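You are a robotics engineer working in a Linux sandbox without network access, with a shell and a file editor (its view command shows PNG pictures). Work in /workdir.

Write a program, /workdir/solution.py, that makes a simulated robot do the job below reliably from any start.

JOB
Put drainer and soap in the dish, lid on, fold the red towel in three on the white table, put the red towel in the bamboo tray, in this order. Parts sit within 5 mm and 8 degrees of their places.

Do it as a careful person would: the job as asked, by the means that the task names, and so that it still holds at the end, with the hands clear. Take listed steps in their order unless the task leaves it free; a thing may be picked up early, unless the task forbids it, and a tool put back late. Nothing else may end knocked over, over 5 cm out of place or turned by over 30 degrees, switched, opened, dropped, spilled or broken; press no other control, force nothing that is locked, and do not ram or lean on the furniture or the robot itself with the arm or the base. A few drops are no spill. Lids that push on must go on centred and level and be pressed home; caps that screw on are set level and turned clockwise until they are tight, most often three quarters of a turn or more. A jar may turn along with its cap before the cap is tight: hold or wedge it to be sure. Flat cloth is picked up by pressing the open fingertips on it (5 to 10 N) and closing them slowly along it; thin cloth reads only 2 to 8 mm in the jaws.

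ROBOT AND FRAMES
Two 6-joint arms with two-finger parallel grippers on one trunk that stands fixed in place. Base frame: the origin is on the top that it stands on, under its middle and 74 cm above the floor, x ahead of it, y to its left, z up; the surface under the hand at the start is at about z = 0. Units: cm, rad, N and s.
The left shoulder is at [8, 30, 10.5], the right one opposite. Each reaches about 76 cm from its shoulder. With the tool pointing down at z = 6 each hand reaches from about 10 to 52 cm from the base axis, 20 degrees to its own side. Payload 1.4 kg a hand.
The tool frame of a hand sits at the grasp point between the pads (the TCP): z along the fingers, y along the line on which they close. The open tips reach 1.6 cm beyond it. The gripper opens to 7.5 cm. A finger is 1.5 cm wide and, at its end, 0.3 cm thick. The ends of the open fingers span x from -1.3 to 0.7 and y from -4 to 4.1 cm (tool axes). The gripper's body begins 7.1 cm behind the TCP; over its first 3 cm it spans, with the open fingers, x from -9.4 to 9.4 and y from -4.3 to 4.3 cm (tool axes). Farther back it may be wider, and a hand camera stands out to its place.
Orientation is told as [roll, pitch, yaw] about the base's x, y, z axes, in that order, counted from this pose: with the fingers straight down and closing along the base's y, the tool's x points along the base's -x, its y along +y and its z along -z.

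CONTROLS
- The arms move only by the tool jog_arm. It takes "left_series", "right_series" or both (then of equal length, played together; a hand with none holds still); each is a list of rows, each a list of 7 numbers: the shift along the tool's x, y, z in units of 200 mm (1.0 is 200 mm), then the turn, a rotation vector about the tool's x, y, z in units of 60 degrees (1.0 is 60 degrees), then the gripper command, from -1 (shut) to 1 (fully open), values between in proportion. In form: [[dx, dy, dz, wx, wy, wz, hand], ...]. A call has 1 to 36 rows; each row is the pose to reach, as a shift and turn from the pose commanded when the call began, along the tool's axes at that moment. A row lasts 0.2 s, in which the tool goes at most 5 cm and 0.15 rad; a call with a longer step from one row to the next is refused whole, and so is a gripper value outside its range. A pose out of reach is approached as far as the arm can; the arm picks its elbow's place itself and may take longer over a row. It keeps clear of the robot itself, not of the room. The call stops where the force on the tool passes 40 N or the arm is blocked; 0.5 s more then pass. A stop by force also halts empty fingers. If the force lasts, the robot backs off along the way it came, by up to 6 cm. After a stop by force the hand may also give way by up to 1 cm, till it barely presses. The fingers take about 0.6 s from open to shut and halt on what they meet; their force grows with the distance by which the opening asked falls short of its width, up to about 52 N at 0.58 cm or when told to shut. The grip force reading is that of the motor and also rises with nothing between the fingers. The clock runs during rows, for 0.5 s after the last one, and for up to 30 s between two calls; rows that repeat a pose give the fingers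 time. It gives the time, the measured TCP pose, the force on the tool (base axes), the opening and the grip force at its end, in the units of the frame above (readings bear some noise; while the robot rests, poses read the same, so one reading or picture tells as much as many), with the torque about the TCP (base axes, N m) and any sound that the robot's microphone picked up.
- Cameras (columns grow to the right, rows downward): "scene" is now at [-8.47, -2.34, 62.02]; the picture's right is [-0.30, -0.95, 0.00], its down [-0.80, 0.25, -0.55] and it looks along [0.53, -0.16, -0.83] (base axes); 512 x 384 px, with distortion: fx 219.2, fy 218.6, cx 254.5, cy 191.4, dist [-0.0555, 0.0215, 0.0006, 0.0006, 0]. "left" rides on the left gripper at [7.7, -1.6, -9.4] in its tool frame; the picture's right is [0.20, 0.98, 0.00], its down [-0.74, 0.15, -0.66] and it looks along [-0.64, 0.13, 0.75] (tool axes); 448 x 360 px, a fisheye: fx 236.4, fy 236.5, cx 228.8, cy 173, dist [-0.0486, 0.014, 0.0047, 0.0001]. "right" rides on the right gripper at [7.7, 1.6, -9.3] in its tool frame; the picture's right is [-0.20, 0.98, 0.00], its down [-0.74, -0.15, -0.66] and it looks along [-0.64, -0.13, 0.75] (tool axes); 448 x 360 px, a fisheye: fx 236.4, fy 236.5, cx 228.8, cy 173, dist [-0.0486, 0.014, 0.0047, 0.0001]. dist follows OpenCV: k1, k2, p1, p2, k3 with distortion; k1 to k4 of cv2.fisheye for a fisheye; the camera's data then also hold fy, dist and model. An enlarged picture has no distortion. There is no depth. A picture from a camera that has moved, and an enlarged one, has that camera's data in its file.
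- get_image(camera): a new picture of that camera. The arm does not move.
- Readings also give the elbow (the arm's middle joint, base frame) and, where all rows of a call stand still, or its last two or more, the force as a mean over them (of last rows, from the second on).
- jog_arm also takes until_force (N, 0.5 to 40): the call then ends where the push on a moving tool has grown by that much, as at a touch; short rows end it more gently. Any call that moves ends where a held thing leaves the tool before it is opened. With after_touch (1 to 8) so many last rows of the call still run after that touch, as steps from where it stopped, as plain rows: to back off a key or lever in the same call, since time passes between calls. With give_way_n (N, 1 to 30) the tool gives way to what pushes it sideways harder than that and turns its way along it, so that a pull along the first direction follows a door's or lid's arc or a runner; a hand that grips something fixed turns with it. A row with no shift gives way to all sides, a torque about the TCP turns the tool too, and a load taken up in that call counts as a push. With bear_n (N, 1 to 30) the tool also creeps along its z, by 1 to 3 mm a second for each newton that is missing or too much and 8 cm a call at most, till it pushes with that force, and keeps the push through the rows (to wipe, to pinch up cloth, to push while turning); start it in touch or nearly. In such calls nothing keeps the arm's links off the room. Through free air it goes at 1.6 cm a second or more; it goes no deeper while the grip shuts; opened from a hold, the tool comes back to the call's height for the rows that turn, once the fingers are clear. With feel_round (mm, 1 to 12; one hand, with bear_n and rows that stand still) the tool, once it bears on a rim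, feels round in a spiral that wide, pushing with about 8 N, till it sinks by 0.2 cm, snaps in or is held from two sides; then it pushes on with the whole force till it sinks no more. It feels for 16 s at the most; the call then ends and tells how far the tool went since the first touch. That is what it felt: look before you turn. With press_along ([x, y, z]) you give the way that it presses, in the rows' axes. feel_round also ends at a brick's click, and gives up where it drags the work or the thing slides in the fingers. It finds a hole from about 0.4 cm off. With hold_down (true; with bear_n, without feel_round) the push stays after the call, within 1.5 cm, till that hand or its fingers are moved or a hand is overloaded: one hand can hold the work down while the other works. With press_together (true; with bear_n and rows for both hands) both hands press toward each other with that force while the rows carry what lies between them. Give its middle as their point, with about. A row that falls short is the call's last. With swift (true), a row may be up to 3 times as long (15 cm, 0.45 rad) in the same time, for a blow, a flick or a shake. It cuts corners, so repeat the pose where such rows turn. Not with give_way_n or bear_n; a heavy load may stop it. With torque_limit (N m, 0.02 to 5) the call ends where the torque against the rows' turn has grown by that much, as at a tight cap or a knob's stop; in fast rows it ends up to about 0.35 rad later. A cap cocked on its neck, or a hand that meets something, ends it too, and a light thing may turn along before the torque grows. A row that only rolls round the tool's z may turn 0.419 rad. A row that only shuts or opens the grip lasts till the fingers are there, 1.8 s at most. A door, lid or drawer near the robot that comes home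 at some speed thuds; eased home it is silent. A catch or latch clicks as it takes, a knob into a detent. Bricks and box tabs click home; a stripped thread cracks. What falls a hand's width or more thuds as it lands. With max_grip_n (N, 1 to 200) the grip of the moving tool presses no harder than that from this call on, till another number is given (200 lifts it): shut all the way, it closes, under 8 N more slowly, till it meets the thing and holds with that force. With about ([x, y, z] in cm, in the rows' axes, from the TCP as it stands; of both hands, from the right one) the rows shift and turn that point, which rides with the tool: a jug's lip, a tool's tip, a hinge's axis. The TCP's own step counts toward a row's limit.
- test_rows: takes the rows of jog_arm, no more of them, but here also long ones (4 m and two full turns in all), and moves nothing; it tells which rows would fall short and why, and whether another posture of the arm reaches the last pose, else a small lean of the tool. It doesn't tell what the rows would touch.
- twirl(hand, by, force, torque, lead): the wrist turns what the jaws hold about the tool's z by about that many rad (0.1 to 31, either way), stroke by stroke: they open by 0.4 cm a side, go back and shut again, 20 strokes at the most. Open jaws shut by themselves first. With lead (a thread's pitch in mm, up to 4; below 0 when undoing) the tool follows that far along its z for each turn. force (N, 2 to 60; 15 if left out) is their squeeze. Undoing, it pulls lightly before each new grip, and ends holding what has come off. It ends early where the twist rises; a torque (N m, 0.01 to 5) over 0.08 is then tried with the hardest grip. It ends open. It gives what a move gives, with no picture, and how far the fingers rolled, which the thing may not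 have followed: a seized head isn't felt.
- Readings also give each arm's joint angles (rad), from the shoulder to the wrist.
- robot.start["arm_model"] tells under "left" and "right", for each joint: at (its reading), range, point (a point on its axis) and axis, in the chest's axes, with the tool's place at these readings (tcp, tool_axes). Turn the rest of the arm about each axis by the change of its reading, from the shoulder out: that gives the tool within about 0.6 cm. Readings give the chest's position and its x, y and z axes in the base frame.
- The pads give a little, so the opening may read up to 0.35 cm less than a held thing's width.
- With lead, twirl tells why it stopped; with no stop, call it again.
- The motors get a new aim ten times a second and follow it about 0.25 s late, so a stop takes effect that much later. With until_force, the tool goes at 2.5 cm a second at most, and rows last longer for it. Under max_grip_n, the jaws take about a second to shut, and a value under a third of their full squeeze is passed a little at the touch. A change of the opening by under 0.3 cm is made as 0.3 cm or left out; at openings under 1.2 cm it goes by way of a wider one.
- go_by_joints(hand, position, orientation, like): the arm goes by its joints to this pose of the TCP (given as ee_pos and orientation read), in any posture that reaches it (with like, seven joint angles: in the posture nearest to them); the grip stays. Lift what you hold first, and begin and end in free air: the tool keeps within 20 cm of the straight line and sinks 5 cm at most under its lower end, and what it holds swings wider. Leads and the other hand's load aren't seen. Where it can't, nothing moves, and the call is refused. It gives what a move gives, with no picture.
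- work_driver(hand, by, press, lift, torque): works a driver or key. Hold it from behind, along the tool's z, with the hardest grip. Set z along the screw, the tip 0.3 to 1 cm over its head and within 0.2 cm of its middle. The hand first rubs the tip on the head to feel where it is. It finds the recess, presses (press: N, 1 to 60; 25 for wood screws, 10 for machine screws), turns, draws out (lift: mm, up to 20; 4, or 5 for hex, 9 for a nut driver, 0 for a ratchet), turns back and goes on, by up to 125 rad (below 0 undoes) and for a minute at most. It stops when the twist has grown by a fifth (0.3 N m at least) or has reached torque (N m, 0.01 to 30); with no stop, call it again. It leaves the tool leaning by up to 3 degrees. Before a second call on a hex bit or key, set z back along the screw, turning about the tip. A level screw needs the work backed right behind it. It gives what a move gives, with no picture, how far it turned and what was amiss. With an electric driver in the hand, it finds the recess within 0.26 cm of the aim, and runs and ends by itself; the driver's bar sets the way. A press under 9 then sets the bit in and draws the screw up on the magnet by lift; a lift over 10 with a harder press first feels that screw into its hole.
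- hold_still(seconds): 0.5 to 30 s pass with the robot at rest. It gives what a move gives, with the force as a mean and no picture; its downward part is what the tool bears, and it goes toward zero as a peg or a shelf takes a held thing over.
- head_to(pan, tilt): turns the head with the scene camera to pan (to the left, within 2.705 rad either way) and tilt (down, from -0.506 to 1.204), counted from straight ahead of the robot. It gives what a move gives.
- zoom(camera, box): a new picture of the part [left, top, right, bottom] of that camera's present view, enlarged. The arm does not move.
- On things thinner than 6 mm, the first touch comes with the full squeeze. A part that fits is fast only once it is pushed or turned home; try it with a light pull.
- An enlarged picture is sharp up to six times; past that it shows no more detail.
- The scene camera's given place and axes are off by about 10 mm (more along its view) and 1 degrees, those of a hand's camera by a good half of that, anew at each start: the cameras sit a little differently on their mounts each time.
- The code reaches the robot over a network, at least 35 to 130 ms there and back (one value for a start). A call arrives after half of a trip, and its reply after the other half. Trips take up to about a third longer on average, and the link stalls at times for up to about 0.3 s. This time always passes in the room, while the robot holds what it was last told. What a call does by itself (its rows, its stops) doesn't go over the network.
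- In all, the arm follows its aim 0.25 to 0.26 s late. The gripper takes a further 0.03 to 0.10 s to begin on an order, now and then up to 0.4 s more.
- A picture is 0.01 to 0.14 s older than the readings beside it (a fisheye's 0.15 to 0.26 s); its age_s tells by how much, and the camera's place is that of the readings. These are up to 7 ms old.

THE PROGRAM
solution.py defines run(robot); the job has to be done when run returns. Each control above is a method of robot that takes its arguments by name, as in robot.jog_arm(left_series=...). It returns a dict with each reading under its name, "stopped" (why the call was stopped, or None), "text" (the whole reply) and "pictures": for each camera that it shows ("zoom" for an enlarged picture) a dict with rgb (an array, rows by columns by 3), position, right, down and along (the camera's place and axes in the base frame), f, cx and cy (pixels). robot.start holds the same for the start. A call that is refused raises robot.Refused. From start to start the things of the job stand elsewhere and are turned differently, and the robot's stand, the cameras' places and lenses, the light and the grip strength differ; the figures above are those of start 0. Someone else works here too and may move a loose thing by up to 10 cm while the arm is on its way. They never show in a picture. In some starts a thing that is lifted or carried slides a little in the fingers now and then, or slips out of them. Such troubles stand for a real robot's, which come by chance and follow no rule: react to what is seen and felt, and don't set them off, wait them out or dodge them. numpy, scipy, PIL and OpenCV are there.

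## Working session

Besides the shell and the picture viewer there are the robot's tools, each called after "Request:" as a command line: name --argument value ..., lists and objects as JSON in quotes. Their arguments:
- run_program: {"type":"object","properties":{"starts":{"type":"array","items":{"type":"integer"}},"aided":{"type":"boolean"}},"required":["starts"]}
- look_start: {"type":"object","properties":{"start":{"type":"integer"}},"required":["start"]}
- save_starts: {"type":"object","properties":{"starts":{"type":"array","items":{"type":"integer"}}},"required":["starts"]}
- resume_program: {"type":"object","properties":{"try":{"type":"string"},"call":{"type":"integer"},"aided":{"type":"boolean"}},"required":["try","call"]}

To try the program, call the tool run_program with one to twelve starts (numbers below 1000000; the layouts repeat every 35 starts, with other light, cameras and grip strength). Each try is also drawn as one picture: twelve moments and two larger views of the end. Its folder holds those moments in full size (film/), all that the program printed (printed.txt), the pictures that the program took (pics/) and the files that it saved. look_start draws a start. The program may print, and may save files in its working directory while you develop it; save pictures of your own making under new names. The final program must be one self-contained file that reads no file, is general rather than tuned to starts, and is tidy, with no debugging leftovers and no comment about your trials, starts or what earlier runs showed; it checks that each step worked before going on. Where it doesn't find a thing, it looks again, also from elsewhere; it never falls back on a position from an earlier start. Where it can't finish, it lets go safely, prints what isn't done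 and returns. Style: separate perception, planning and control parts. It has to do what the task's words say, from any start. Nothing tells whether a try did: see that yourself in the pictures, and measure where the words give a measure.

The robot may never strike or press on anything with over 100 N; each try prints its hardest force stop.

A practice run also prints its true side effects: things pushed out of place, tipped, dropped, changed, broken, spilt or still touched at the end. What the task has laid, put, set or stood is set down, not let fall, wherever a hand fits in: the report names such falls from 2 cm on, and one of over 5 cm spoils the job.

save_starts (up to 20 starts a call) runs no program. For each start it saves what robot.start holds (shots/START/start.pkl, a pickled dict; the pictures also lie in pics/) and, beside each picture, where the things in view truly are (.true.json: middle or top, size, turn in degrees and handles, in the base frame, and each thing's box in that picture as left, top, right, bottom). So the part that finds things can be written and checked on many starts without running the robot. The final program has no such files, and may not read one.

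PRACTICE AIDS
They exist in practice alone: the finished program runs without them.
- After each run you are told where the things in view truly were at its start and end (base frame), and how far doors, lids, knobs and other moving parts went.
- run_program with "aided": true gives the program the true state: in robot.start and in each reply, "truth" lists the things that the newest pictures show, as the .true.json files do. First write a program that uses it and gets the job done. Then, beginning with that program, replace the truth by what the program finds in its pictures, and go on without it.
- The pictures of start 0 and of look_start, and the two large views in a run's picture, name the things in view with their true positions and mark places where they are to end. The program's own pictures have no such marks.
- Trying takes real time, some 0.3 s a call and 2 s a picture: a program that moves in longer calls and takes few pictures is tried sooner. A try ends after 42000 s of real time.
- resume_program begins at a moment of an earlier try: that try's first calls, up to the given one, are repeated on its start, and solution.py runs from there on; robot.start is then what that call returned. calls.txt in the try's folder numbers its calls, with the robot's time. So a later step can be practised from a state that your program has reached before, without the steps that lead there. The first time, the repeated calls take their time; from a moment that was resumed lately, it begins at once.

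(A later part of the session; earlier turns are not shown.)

View /workdir/dev/t.png

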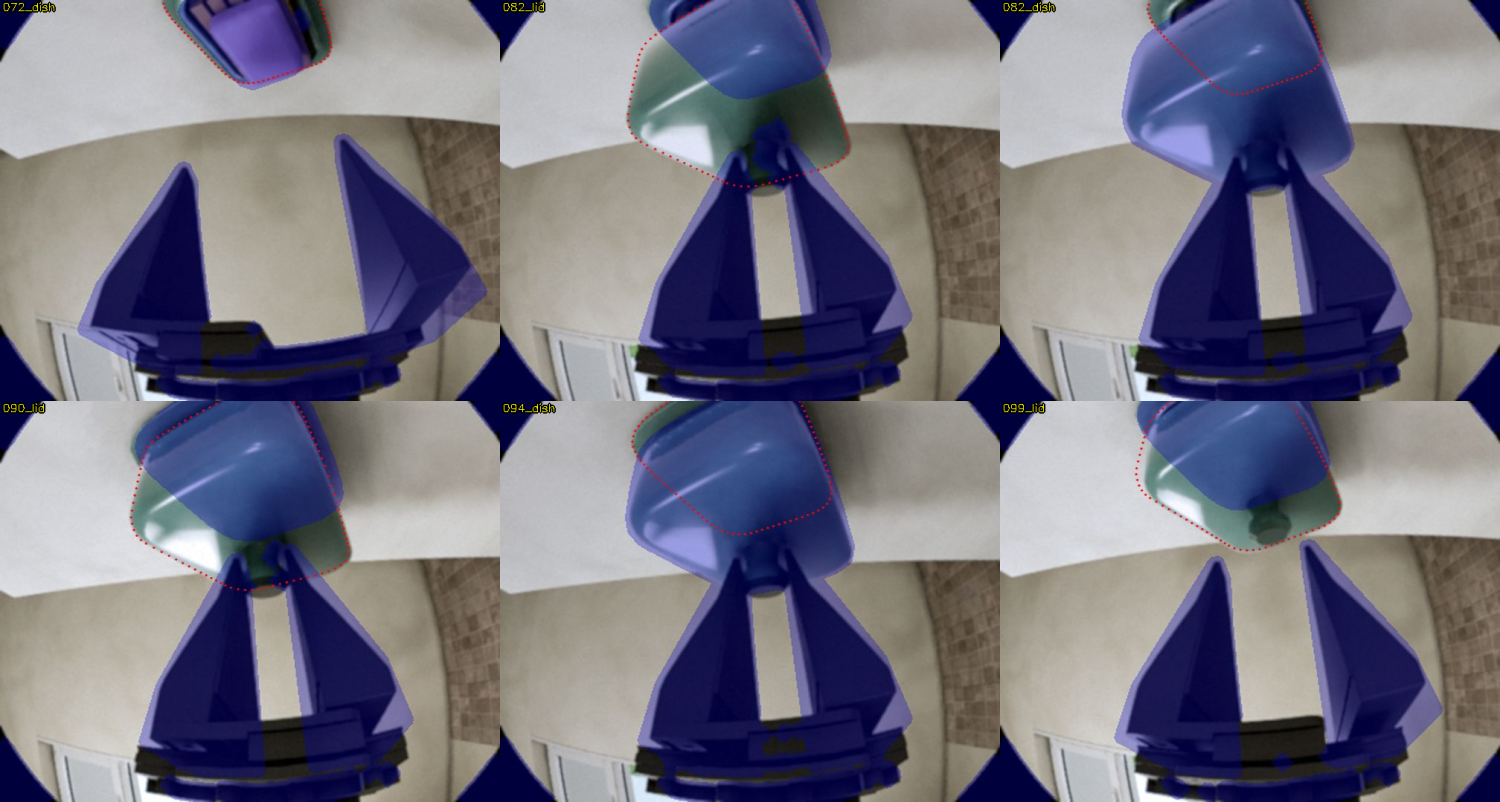

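```bash
cd /workdir && for d in 023_start39 023_start64 024_start51; do echo "== $d"; grep -vE ' width | at grip' runs/$d/out.txt | grep -vE ' fit | relative' | cut -c1-170 | head -36; grep -iE "moved|someone|side effect" runs/$d/*.txt | head -3; done; ls runs/023_start39 | head -30
```

```text
== 023_start39
6 4s/13 table [26.46,7.58,0.0] 76.00 [0.32,0.21,0.09,0.01,-0.01,0.0]
8 4s/19 found tray 1.00 [35.9,45.77,-0.0]
11 4s/22 found dish 0.90 [34.05,-27.66,-0.0]
12 4s/23 found lid 1.00 [17.63,-12.35,0.0]
13 4s/24 found soap 1.00 [47.85,-9.52,-0.0]
14 4s/24 found drainer 0.81 [32.84,-40.48,-0.0]
14 4s/24 plan drainer right 0.00 5.20 True
23 18s/43 ! jog_arm stopped in row 6 (right hand): the held thing left the tool; the commanded pose is now the measured one 
23 18s/43 failed carrying the drainer was cut short
30 27s/65 found dish 0.89 [34.11,-27.68,-0.0]
31 27s/66 found lid 1.00 [17.63,-12.35,0.0]
33 27s/68 found soap 1.00 [47.82,-9.51,-0.0]
38 27s/72 found drainer 0.64 [33.03,-35.69,0.0]
38 27s/72 seat error drainer [-1.08,-8.0,-1.25] None [-7.93,-1.25,0.75,-67.00,11]
38 27s/81 failed no hand can move the drainer
42 27s/97 found dish 0.87 [34.1,-27.67,-0.0]
43 27s/98 found lid 1.00 [17.62,-12.35,0.0]
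45 27s/100 found soap 1.00 [47.85,-9.53,-0.0]
50 27s/104 found drainer 0.66 [33.04,-35.69,0.0]
50 27s/104 seat error drainer [-1.06,-8.02,-1.25] None [-7.93,-1.25,0.75,-67.00,11]
50 27s/113 failed no hand can move the drainer
52 27s/124 found dish 0.89 [34.1,-27.67,-0.0]
53 27s/125 found lid 1.00 [17.63,-12.35,0.0]
55 27s/127 found soap 1.00 [47.82,-9.5,-0.0]
60 27s/132 found drainer 0.68 [33.04,-35.7,0.0]
60 27s/132 seat error drainer [-1.06,-8.03,-1.25] None [-7.93,-1.25,0.75,-67.00,11]
60 27s/141 failed no hand can move the drainer
62 27s/153 found dish 0.89 [34.1,-27.66,-0.0]
63 27s/153 found lid 1.00 [17.63,-12.36,0.0]
65 27s/155 found soap 1.00 [47.85,-9.53,-0.0]
70 27s/159 found drainer 0.66 [33.04,-35.68,0.0]
70 27s/159 seat error drainer [-1.06,-8.02,-1.25] None [-7.93,-1.25,0.75,-67.00,11]
70 27s/174 failed no hand can move the drainer
74 27s/187 found dish 0.88 [34.11,-27.67,-0.0]
75 27s/188 found lid 1.00 [17.63,-12.36,0.0]
77 27s/191 found soap 1.00 [47.82,-9.5,-0.0]
== 023_start64
6 4s/14 table [28.01,3.45,0.0] 81.00 [0.66,0.01,-0.49,-0.01,-0.01,-0.0]
8 4s/18 found tray 1.00 [40.39,41.72,0.0]
10 4s/20 found dish 0.99 [39.0,-20.37,0.0]
11 4s/21 found lid 0.50 None
12 4s/22 found soap 1.00 [51.01,-11.56,0.0]
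13 4s/23 found drainer 0.89 [46.77,-34.73,-0.0]
18 12s/32 found lid 0.50 None
23 18s/42 found lid 0.71 [29.51,-39.39,0.0]
23 18s/42 plan drainer right 0.00 5.20 True
32 29s/66 ! jog_arm stopped in row 9 (right hand): the held thing left the tool; the commanded pose is now the measured one 
32 29s/66 failed carrying the drainer was cut short
40 40s/83 found dish 0.95 [38.96,-20.26,0.0]
41 40s/83 found lid 1.00 [29.47,-39.35,0.0]
43 40s/85 found soap 1.00 [51.03,-11.55,0.0]
45 40s/86 found drainer 0.60 [42.99,-27.34,0.0]
45 40s/86 seat error drainer [4.03,-7.08,-0.46] None [-4.65,-6.52,0.65,-26.00,15]
45 40s/99 failed no hand can move the drainer
47 40s/116 found dish 0.94 [38.96,-20.26,0.0]
48 40s/117 found lid 1.00 [29.48,-39.37,0.0]
50 40s/119 found soap 1.00 [51.03,-11.56,0.0]
52 40s/120 found drainer 0.60 [42.99,-27.34,0.0]
52 40s/120 seat error drainer [4.03,-7.07,-0.45] None [-4.65,-6.52,0.65,-26.00,15]
52 40s/132 failed no hand can move the drainer
54 40s/147 found dish 0.95 [38.98,-20.28,0.0]
55 40s/148 found lid 1.00 [29.47,-39.35,0.0]
57 40s/150 found soap 1.00 [51.03,-11.55,0.0]
59 40s/151 found drainer 0.60 [43.01,-27.32,0.0]
59 40s/151 seat error drainer [4.03,-7.04,-0.45] None [-4.65,-6.52,0.65,-26.00,15]
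59 40s/167 failed no hand can move the drainer
61 40s/184 found dish 0.92 [38.96,-20.27,0.0]
62 40s/185 found lid 1.00 [29.48,-39.36,0.0]
64 40s/186 found soap 1.00 [51.03,-11.55,0.0]
66 40s/188 found drainer 0.61 [42.99,-27.34,0.0]
66 40s/188 seat error drainer [4.03,-7.07,-0.45] None [-4.65,-6.52,0.65,-26.00,15]
66 40s/210 failed no hand can move the drainer
68 40s/227 found dish 0.90 [38.96,-20.26,0.0]
== 024_start51
6 4s/14 table [31.55,-5.78,0.0] 92.00 [-0.35,-0.54,-0.54,0.01,0.0,0.0]
8 4s/18 found tray 1.00 [39.9,25.83,0.0]
9 4s/19 found dish 0.97 [52.38,-30.64,0.0]
10 4s/19 found lid 1.00 [19.29,-42.37,0.0]
11 4s/20 found soap 0.99 [37.53,-28.99,0.0]
12 4s/21 found drainer 0.91 [53.88,-47.96,-0.0]
12 4s/21 plan drainer right 0.37 5.20 True
21 20s/45 ! jog_arm stopped in row 9 (right hand): the held thing left the tool; the commanded pose is now the measured one 
21 20s/45 failed carrying the drainer was cut short
28 29s/65 found dish 0.97 [52.37,-30.61,0.0]
29 29s/66 found lid 1.00 [19.28,-42.36,0.0]
31 29s/68 found soap 0.99 [37.53,-29.0,-0.0]
33 29s/70 found drainer 0.97 [52.71,-38.82,-0.0]
33 29s/70 seat error drainer [0.33,-8.21,0.08] None [4.16,-7.19,0.05,5.00,0]
33 29s/82 failed no hand can move the drainer
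35 29s/95 found dish 0.97 [52.39,-30.62,0.0]
36 29s/96 found lid 1.00 [19.28,-42.36,0.0]
38 29s/98 found soap 0.99 [37.53,-29.0,-0.0]
39 29s/98 found drainer 0.98 [52.68,-38.84,-0.0]
39 29s/98 seat error drainer [0.3,-8.22,0.08] None [4.16,-7.19,0.05,5.00,0]
39 29s/112 failed no hand can move the drainer
41 29s/128 found dish 0.96 [52.39,-30.62,0.0]
42 29s/129 found lid 1.00 [19.28,-42.36,0.0]
44 29s/131 found soap 0.99 [37.53,-29.0,-0.0]
45 29s/132 found drainer 0.98 [52.7,-38.84,-0.0]
45 29s/132 seat error drainer [0.32,-8.22,0.08] None [4.16,-7.19,0.05,5.00,0]
45 29s/147 failed no hand can move the drainer
47 29s/165 found dish 0.96 [52.39,-30.62,0.0]
48 29s/166 found lid 1.00 [19.28,-42.36,0.0]
50 29s/168 found soap 0.99 [37.53,-29.0,-0.0]
51 29s/168 found drainer 0.98 [52.7,-38.84,-0.0]
51 29s/168 seat error drainer [0.32,-8.22,0.08] None [4.16,-7.19,0.05,5.00,0]
51 29s/192 failed no hand can move the drainer
53 29s/209 found dish 0.97 [52.39,-30.62,0.0]
54 29s/209 found lid 1.00 [19.28,-42.36,0.0]
56 29s/211 found soap 0.99 [37.53,-29.0,-0.0]
016_drainer.jpg
018_drainer.jpg
022_drainer.jpg
calls.txt
film
film.png
log.pkl
out.txt
pics
printed.txt
solution.py
```

```bash
cd /workdir && cat > dev/t37.py <<'E'
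import glob,pickle,numpy as np
for d in sorted(glob.glob('/workdir/runs/0[123]*_start*')):
    if int(d.split('/')[-1][:3])<18: continue
    try: st,log=pickle.load(open(d+'/log.pkl','rb'))
    except Exception as e: continue
    last={}; ev=[]; near={}
    for e in log:
        r=e[-1]
        if 'left_ee_pos' in r:
            for n,(p,k) in last.items():
                near[n]=min(near.get(n,99),*(np.linalg.norm(np.array(r[h+'_ee_pos'])-p) for h in('left','right')))
            if r.get('stopped') and 'left the tool' in r['stopped']: ev.append(f'slip@{e[0]}')
        for t in r.get('truth',[]):
            p=np.array(t.get('centre') or t.get('top') or np.mean(t.get('own_corners',[[0,0,0]]),0),float); n=t['name']
            if 'inside' in n or 'goal' in n: continue
            if n in last and np.linalg.norm(p-last[n][0])>1.5 and near.get(n,99)>(22 if 'towel' in n or 'tray' in n else 3.2): ev.append(f'{n[:14]} moved {np.linalg.norm(p-last[n][0]):.1f} between {last[n][1]}-{e[0]} near {near.get(n,99):.0f}')
            last[n]=(p,e[0]); near[n]=min(np.linalg.norm(np.array(rr[h+'_ee_pos'])-p) for h in('left','right')) if (rr:=r if 'left_ee_pos' in r else None) else 99
    print(d.split('/')[-1],ev[:5])
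E
timeout 550 python3 dev/t37.py | grep -v '\[\]' | cut -c1-230
```

```text
018_start1 ['slatted soap d moved 21.1 between 21-22 near 21', 'purple soap ba moved 19.8 between 48-49 near 20', 'teal china lid moved 2.8 between 72-73 near 4', 'teal china lid moved 33.3 between 74-75 near 33']
018_start3 ['slatted soap d moved 13.9 between 20-21 near 14', 'purple soap ba moved 27.0 between 47-48 near 27', 'teal china lid moved 24.3 between 73-74 near 25']
019_start10 ['slatted soap d moved 2.0 between 12-13 near 5', 'slatted soap d moved 3.5 between 13-14 near 5', 'slatted soap d moved 3.0 between 14-15 near 53']
019_start16 ['slatted soap d moved 17.6 between 21-22 near 18', 'purple soap ba moved 14.8 between 44-45 near 15', 'teal china lid moved 34.1 between 70-71 near 35']
019_start26 ['slatted soap d moved 26.3 between 20-21 near 26', 'purple soap ba moved 13.5 between 44-45 near 14', 'teal china lid moved 23.0 between 69-70 near 23']
019_start33 ['slatted soap d moved 15.5 between 20-21 near 16']
019_start6 ['slatted soap d moved 19.8 between 21-22 near 20', 'purple soap ba moved 36.7 between 43-44 near 38', 'purple soap ba moved 1.7 between 45-46 near 4', 'teal china lid moved 24.6 between 68-69 near 25']
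020_start0 ['slatted soap d moved 18.5 between 21-22 near 18', 'purple soap ba moved 23.9 between 52-53 near 24', 'teal china lid moved 25.0 between 79-80 near 25']
020_start10 ['slatted soap d moved 21.0 between 20-21 near 21', 'purple soap ba moved 39.9 between 45-46 near 41', 'teal china lid moved 24.7 between 72-73 near 25']
020_start11 ['slatted soap d moved 27.1 between 21-22 near 27', 'purple soap ba moved 10.6 between 50-51 near 11', 'teal china lid moved 21.9 between 77-78 near 23']
020_start19 ['slatted soap d moved 15.9 between 21-22 near 16', 'purple soap ba moved 22.7 between 46-47 near 23', 'teal china lid moved 2.7 between 71-72 near 3', 'teal china lid moved 36.3 between 73-74 near 37']
020_start2 ['slatted soap d moved 26.3 between 20-21 near 27', 'purple soap ba moved 30.0 between 49-50 near 30', 'teal china lid moved 2.7 between 78-79 near 3', 'teal china lid moved 16.1 between 80-81 near 17']
020_start25 ['slatted soap d moved 22.0 between 21-22 near 22', 'slatted soap d moved 24.3 between 40-41 near 25', 'purple soap ba moved 17.1 between 67-68 near 17', 'teal china lid moved 2.8 between 92-93 near 3', 'teal china lid
020_start33 ['slatted soap d moved 15.3 between 20-21 near 16', 'slatted soap d moved 2.1 between 22-23 near 3', 'purple soap ba moved 22.3 between 47-48 near 22', 'teal china lid moved 34.8 between 74-75 near 35', 'slip@102']
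020_start34 ['slatted soap d moved 14.2 between 21-22 near 14', 'purple soap ba moved 35.5 between 46-47 near 35', 'teal china lid moved 15.6 between 73-74 near 16']
020_start4 ['slatted soap d moved 2.2 between 13-14 near 5', 'slatted soap d moved 2.8 between 14-15 near 5', 'slatted soap d moved 15.2 between 33-34 near 16', 'purple soap ba moved 23.0 between 60-61 near 23', 'teal china lid mo
020_start5 ['slatted soap d moved 35.1 between 21-22 near 35', 'purple soap ba moved 15.8 between 78-79 near 16', 'teal china lid moved 29.1 between 103-104 near 30']
020_start6 ['slatted soap d moved 19.8 between 21-22 near 19', 'purple soap ba moved 37.3 between 44-45 near 38', 'teal china lid moved 25.5 between 71-72 near 25']
020_start8 ['slatted soap d moved 20.0 between 20-21 near 20', 'purple soap ba moved 40.9 between 46-47 near 42', 'teal china lid moved 27.6 between 81-82 near 28']
021_start0 ['slatted soap d moved 18.7 between 21-22 near 19', 'purple soap ba moved 23.9 between 52-53 near 24', 'teal china lid moved 25.1 between 106-107 near 25', 'teal china lid moved 15.5 between 135-136 near 15', 'teal chin
021_start10 ['slatted soap d moved 21.0 between 20-21 near 21', 'purple soap ba moved 39.6 between 51-52 near 40', 'teal china lid moved 24.7 between 80-81 near 25', 'red towel moved 35.4 between 119-120 near 47', 'red towel moved
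021_start2 ['slatted soap d moved 26.2 between 20-21 near 27', 'purple soap ba moved 5.5 between 45-46 near 5', 'purple soap ba moved 23.2 between 65-66 near 23', 'teal china lid moved 16.4 between 96-97 near 18', 'red towel moved
021_start22 ['slatted soap d moved 16.9 between 21-22 near 17', 'purple soap ba moved 14.1 between 48-49 near 14', 'teal china lid moved 6.9 between 67-68 near 7', 'teal china lid moved 22.6 between 87-88 near 23', 'red towel move
021_start4 ['slatted soap d moved 4.7 between 13-14 near 5', 'slatted soap d moved 12.5 between 33-34 near 13', 'slip@59', 'purple soap ba moved 22.9 between 79-80 near 23', 'teal china lid moved 22.0 between 106-107 near 22']
021_start9 ['slatted soap d moved 22.5 between 21-22 near 23', 'purple soap ba moved 13.1 between 46-47 near 14', 'purple soap ba moved 1.8 between 48-49 near 4', 'teal china lid moved 22.4 between 73-74 near 24', 'teal china lid 
022_start122 ['slatted soap d moved 18.8 between 20-21 near 19', 'purple soap ba moved 11.5 between 49-50 near 12', 'teal china lid moved 25.0 between 80-81 near 26', 'red towel moved 31.4 between 115-116 near 48', 'red towel move
022_start130 ['slatted soap d moved 22.0 between 21-22 near 22', 'slatted soap d moved 3.7 between 33-34 near 5', 'slatted soap d moved 1.8 between 34-35 near 7', 'slatted soap d moved 3.7 between 35-36 near 6', 'slatted soap d mo
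022_start159 ['slatted soap d moved 16.3 between 43-44 near 16', 'purple soap ba moved 22.6 between 69-70 near 23', 'teal china lid moved 2.7 between 94-95 near 3', 'teal china lid moved 35.8 between 96-97 near 37', 'red towel mov
022_start167 ['slatted soap d moved 20.6 between 21-22 near 21', 'purple soap ba moved 5.2 between 45-46 near 5', 'purple soap ba moved 28.7 between 53-54 near 28', 'teal china lid moved 21.6 between 109-110 near 23', 'red towel m
022_start195 ['slip@21', 'slatted soap d moved 6.3 between 20-21 near 7']
022_start204 ['slatted soap d moved 15.9 between 21-22 near 16', 'purple soap ba moved 15.2 between 50-51 near 15', 'teal china lid moved 21.5 between 77-78 near 22', 'red towel moved 29.1 between 110-111 near 47', 'red towel move
022_start21 ['slatted soap d moved 32.1 between 20-21 near 32', 'purple soap ba moved 35.2 between 47-48 near 35', 'teal china lid moved 18.8 between 74-75 near 19', 'slip@105', 'red towel moved 30.8 between 121-122 near 47']
022_start43 ['slatted soap d moved 20.0 between 20-21 near 20', 'purple soap ba moved 40.7 between 47-48 near 41', 'teal china lid moved 2.9 between 82-83 near 3', 'teal china lid moved 27.5 between 84-85 near 28', 'red towel move
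022_start5 ['slatted soap d moved 35.0 between 22-23 near 35', 'purple soap ba moved 15.7 between 73-74 near 15', 'teal china lid moved 29.3 between 98-99 near 30', 'teal china lid moved 15.9 between 136-137 near 17', 'red towel m
022_start58 ['slatted soap d moved 21.9 between 21-22 near 22']
022_start82 ['slatted soap d moved 26.8 between 20-21 near 27', 'purple soap ba moved 18.7 between 43-44 near 19', 'teal china lid moved 15.8 between 70-71 near 17', 'red towel moved 35.0 between 105-106 near 50', 'red towel moved
022_start94 ['slatted soap d moved 33.1 between 30-31 near 34', 'purple soap ba moved 26.4 between 56-57 near 27', 'teal china lid moved 2.8 between 83-84 near 3', 'teal china lid moved 27.0 between 85-86 near 28', 'red towel move
023_start122 ['slatted soap d moved 19.0 between 20-21 near 19', 'purple soap ba moved 12.2 between 45-46 near 12', 'teal china lid moved 24.9 between 76-77 near 25', 'red towel moved 27.4 between 116-117 near 47', 'red towel move
023_start159 ['slatted soap d moved 16.0 between 44-45 near 16', 'purple soap ba moved 22.8 between 72-73 near 23', 'teal china lid moved 2.6 between 99-100 near 3', 'teal china lid moved 36.0 between 101-102 near 37', 'red towel 
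023_start21 ['slatted soap d moved 2.1 between 12-13 near 5', 'slatted soap d moved 2.0 between 13-14 near 5', 'slatted soap d moved 2.6 between 14-15 near 5', 'slatted soap d moved 26.8 between 32-33 near 27', 'purple soap ba mov
023_start35 ['slatted soap d moved 2.0 between 15-16 near 5', 'slatted soap d moved 3.3 between 16-17 near 5', 'slatted soap d moved 2.6 between 17-18 near 6', 'slatted soap d moved 14.3 between 40-41 near 14', 'purple soap ba mov
023_start37 ['slatted soap d moved 26.2 between 20-21 near 27', 'purple soap ba moved 5.2 between 41-42 near 5', 'purple soap ba moved 35.9 between 59-60 near 35', 'teal china lid moved 16.7 between 90-91 near 18', 'red towel move
023_start39 ['slip@23', 'slatted soap d moved 5.3 between 22-23 near 8', 'slatted soap d moved 1.5 between 24-25 near 6']
023_start44 ['slatted soap d moved 22.8 between 21-22 near 24', 'purple soap ba moved 13.0 between 46-47 near 14', 'purple soap ba moved 2.0 between 48-49 near 4', 'purple soap ba moved 1.5 between 78-79 near 4', 'teal china lid m
023_start45 ['slatted soap d moved 20.9 between 22-23 near 21', 'purple soap ba moved 40.0 between 45-46 near 41', 'teal china lid moved 25.2 between 72-73 near 25', 'red towel moved 21.2 between 112-113 near 40', 'red towel moved
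023_start5 ['slatted soap d moved 35.2 between 21-22 near 35', 'purple soap ba moved 15.8 between 46-47 near 16', 'teal china lid moved 28.9 between 73-74 near 30', 'teal china lid moved 15.9 between 111-112 near 17', 'red towel m
023_start57 ['slatted soap d moved 16.6 between 21-22 near 16', 'purple soap ba moved 14.1 between 46-47 near 14', 'teal china lid moved 23.0 between 77-78 near 23', 'red towel moved 24.6 between 115-116 near 47', 'red towel moved
023_start64 ['slip@32', 'slatted soap d moved 8.6 between 31-32 near 12']
023_start68 ['slatted soap d moved 4.8 between 14-15 near 5']
024_start38 ['slatted soap d moved 13.7 between 20-21 near 14', 'purple soap ba moved 27.1 between 47-48 near 27', 'teal china lid moved 24.1 between 74-75 near 25', 'red towel moved 16.5 between 106-107 near 38', 'red towel moved
024_start41 ['slip@20', 'slatted soap d moved 1.7 between 33-34 near 5', 'slatted soap d moved 3.7 between 34-35 near 3', 'slatted soap d moved 26.2 between 52-53 near 26', 'teal soap dish moved 4.3 between 85-86 near 4']
024_start42 ['slatted soap d moved 20.7 between 20-21 near 21', 'purple soap ba moved 3.1 between 37-38 near 5', 'purple soap ba moved 2.2 between 38-39 near 6', 'purple soap ba moved 2.9 between 39-40 near 5', 'purple soap ba mov
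024_start46 ['slatted soap d moved 27.3 between 34-35 near 27', 'purple soap ba moved 11.2 between 66-67 near 12', 'teal china lid moved 22.3 between 158-159 near 23', 'red towel moved 16.6 between 193-194 near 39', 'red towel mov
024_start48 ['slatted soap d moved 19.5 between 21-22 near 20', 'purple soap ba moved 12.0 between 46-47 near 13', 'teal china lid moved 2.5 between 75-76 near 4', 'teal china lid moved 22.3 between 77-78 near 24', 'red towel move
024_start49 ['slatted soap d moved 22.2 between 20-21 near 22', 'purple soap ba moved 3.0 between 39-40 near 5', 'purple soap ba moved 2.8 between 40-41 near 6', 'purple soap ba moved 2.6 between 41-42 near 5', 'purple soap ba mov
024_start50 ['slatted soap d moved 12.5 between 21-22 near 14', 'slatted soap d moved 2.2 between 23-24 near 5', 'purple soap ba moved 2.9 between 53-54 near 4', 'purple soap ba moved 19.8 between 55-56 near 18', 'purple soap ba m
024_start51 ['slip@21', 'slatted soap d moved 9.4 between 20-21 near 13']
024_start53 ['slatted soap d moved 32.9 between 20-21 near 33', 'purple soap ba moved 3.1 between 37-38 near 5', 'purple soap ba moved 1.9 between 38-39 near 6', 'purple soap ba moved 15.7 between 57-58 near 16', 'teal china lid m
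024_start60 ['slatted soap d moved 22.5 between 21-22 near 22', 'slatted soap d moved 24.0 between 40-41 near 25', 'purple soap ba moved 16.9 between 67-68 near 17', 'teal china lid moved 2.9 between 123-124 near 3', 'teal china l
024_start63 ['slatted soap d moved 15.8 between 20-21 near 16', 'purple soap ba moved 25.1 between 49-50 near 26', 'teal china lid moved 2.7 between 49-50 near 17', 'teal china lid moved 2.7 between 79-80 near 4', 'teal china lid 
024_start65 ['slatted soap d moved 35.0 between 20-21 near 35', 'purple soap ba moved 15.1 between 49-50 near 15', 'slip@77', 'teal china lid moved 6.0 between 76-77 near 12', 'teal china lid moved 2.7 between 95-96 near 3']
025_start38 ['red towel moved 37.1 between 24-25 near 44']
026_start38 ['red towel moved 36.7 between 24-25 near 44']
028_start38 ['red towel moved 15.5 between 90-91 near 22']
029_start38 ['red towel moved 39.6 between 51-52 near 31']
030_start103 ['slatted soap d moved 15.4 between 22-23 near 16', 'purple soap ba moved 22.7 between 51-52 near 23', 'teal china lid moved 35.0 between 80-81 near 35', 'purple soap ba moved 2.2 between 113-114 near 16', 'teal china
030_start36 ['slatted soap d moved 20.9 between 20-21 near 20', 'purple soap ba moved 19.1 between 45-46 near 19', 'teal china lid moved 3.1 between 70-71 near 4', 'teal china lid moved 33.2 between 72-73 near 33', 'red towel move
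030_start40 ['slatted soap d moved 34.8 between 21-22 near 35', 'purple soap ba moved 15.7 between 44-45 near 15', 'teal china lid moved 29.3 between 69-70 near 30', 'red towel moved 18.0 between 103-104 near 39', 'red towel moved
030_start44 ['slatted soap d moved 22.5 between 22-23 near 23', 'purple soap ba moved 12.8 between 47-48 near 14', 'purple soap ba moved 1.8 between 49-50 near 4', 'teal china lid moved 2.8 between 72-73 near 3', 'teal china lid m
030_start47 ['slatted soap d moved 27.0 between 20-21 near 27', 'purple soap ba moved 18.8 between 43-44 near 19', 'teal china lid moved 15.8 between 70-71 near 17', 'red towel moved 16.1 between 106-107 near 37', 'red towel moved
030_start49 ['slatted soap d moved 22.1 between 20-21 near 22', 'purple soap ba moved 13.1 between 45-46 near 13', 'teal china lid moved 2.8 between 68-69 near 4', 'teal china lid moved 21.7 between 70-71 near 23', 'red towel move
030_start52 ['slatted soap d moved 2.0 between 12-13 near 5', 'slatted soap d moved 1.9 between 13-14 near 6', 'slatted soap d moved 2.2 between 14-15 near 4', 'slatted soap d moved 17.8 between 32-33 near 18', 'purple soap ba mov
030_start54 ['slatted soap d moved 16.0 between 21-22 near 16', 'purple soap ba moved 22.7 between 50-51 near 23', 'teal china lid moved 2.7 between 75-76 near 3', 'teal china lid moved 36.0 between 77-78 near 37', 'red towel move
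030_start56 ['slatted soap d moved 32.4 between 20-21 near 32', 'purple soap ba moved 35.2 between 47-48 near 35', 'teal china lid moved 18.8 between 74-75 near 20', 'red towel moved 17.5 between 110-111 near 39', 'red towel moved
030_start59 ['slatted soap d moved 32.5 between 20-21 near 33', 'purple soap ba moved 26.3 between 47-48 near 27', 'teal china lid moved 2.8 between 76-77 near 3', 'teal china lid moved 26.6 between 78-79 near 27', 'red towel move
030_start61 ['slatted soap d moved 26.4 between 21-22 near 26', 'purple soap ba moved 13.5 between 50-51 near 14', 'teal china lid moved 23.1 between 79-80 near 24', 'red towel moved 22.8 between 113-114 near 38', 'red towel moved
030_start66 ['slatted soap d moved 24.7 between 20-21 near 24', 'purple soap ba moved 31.1 between 43-44 near 31', 'teal china lid moved 2.7 between 68-69 near 4', 'teal china lid moved 27.7 between 70-71 near 28', 'red towel move
```

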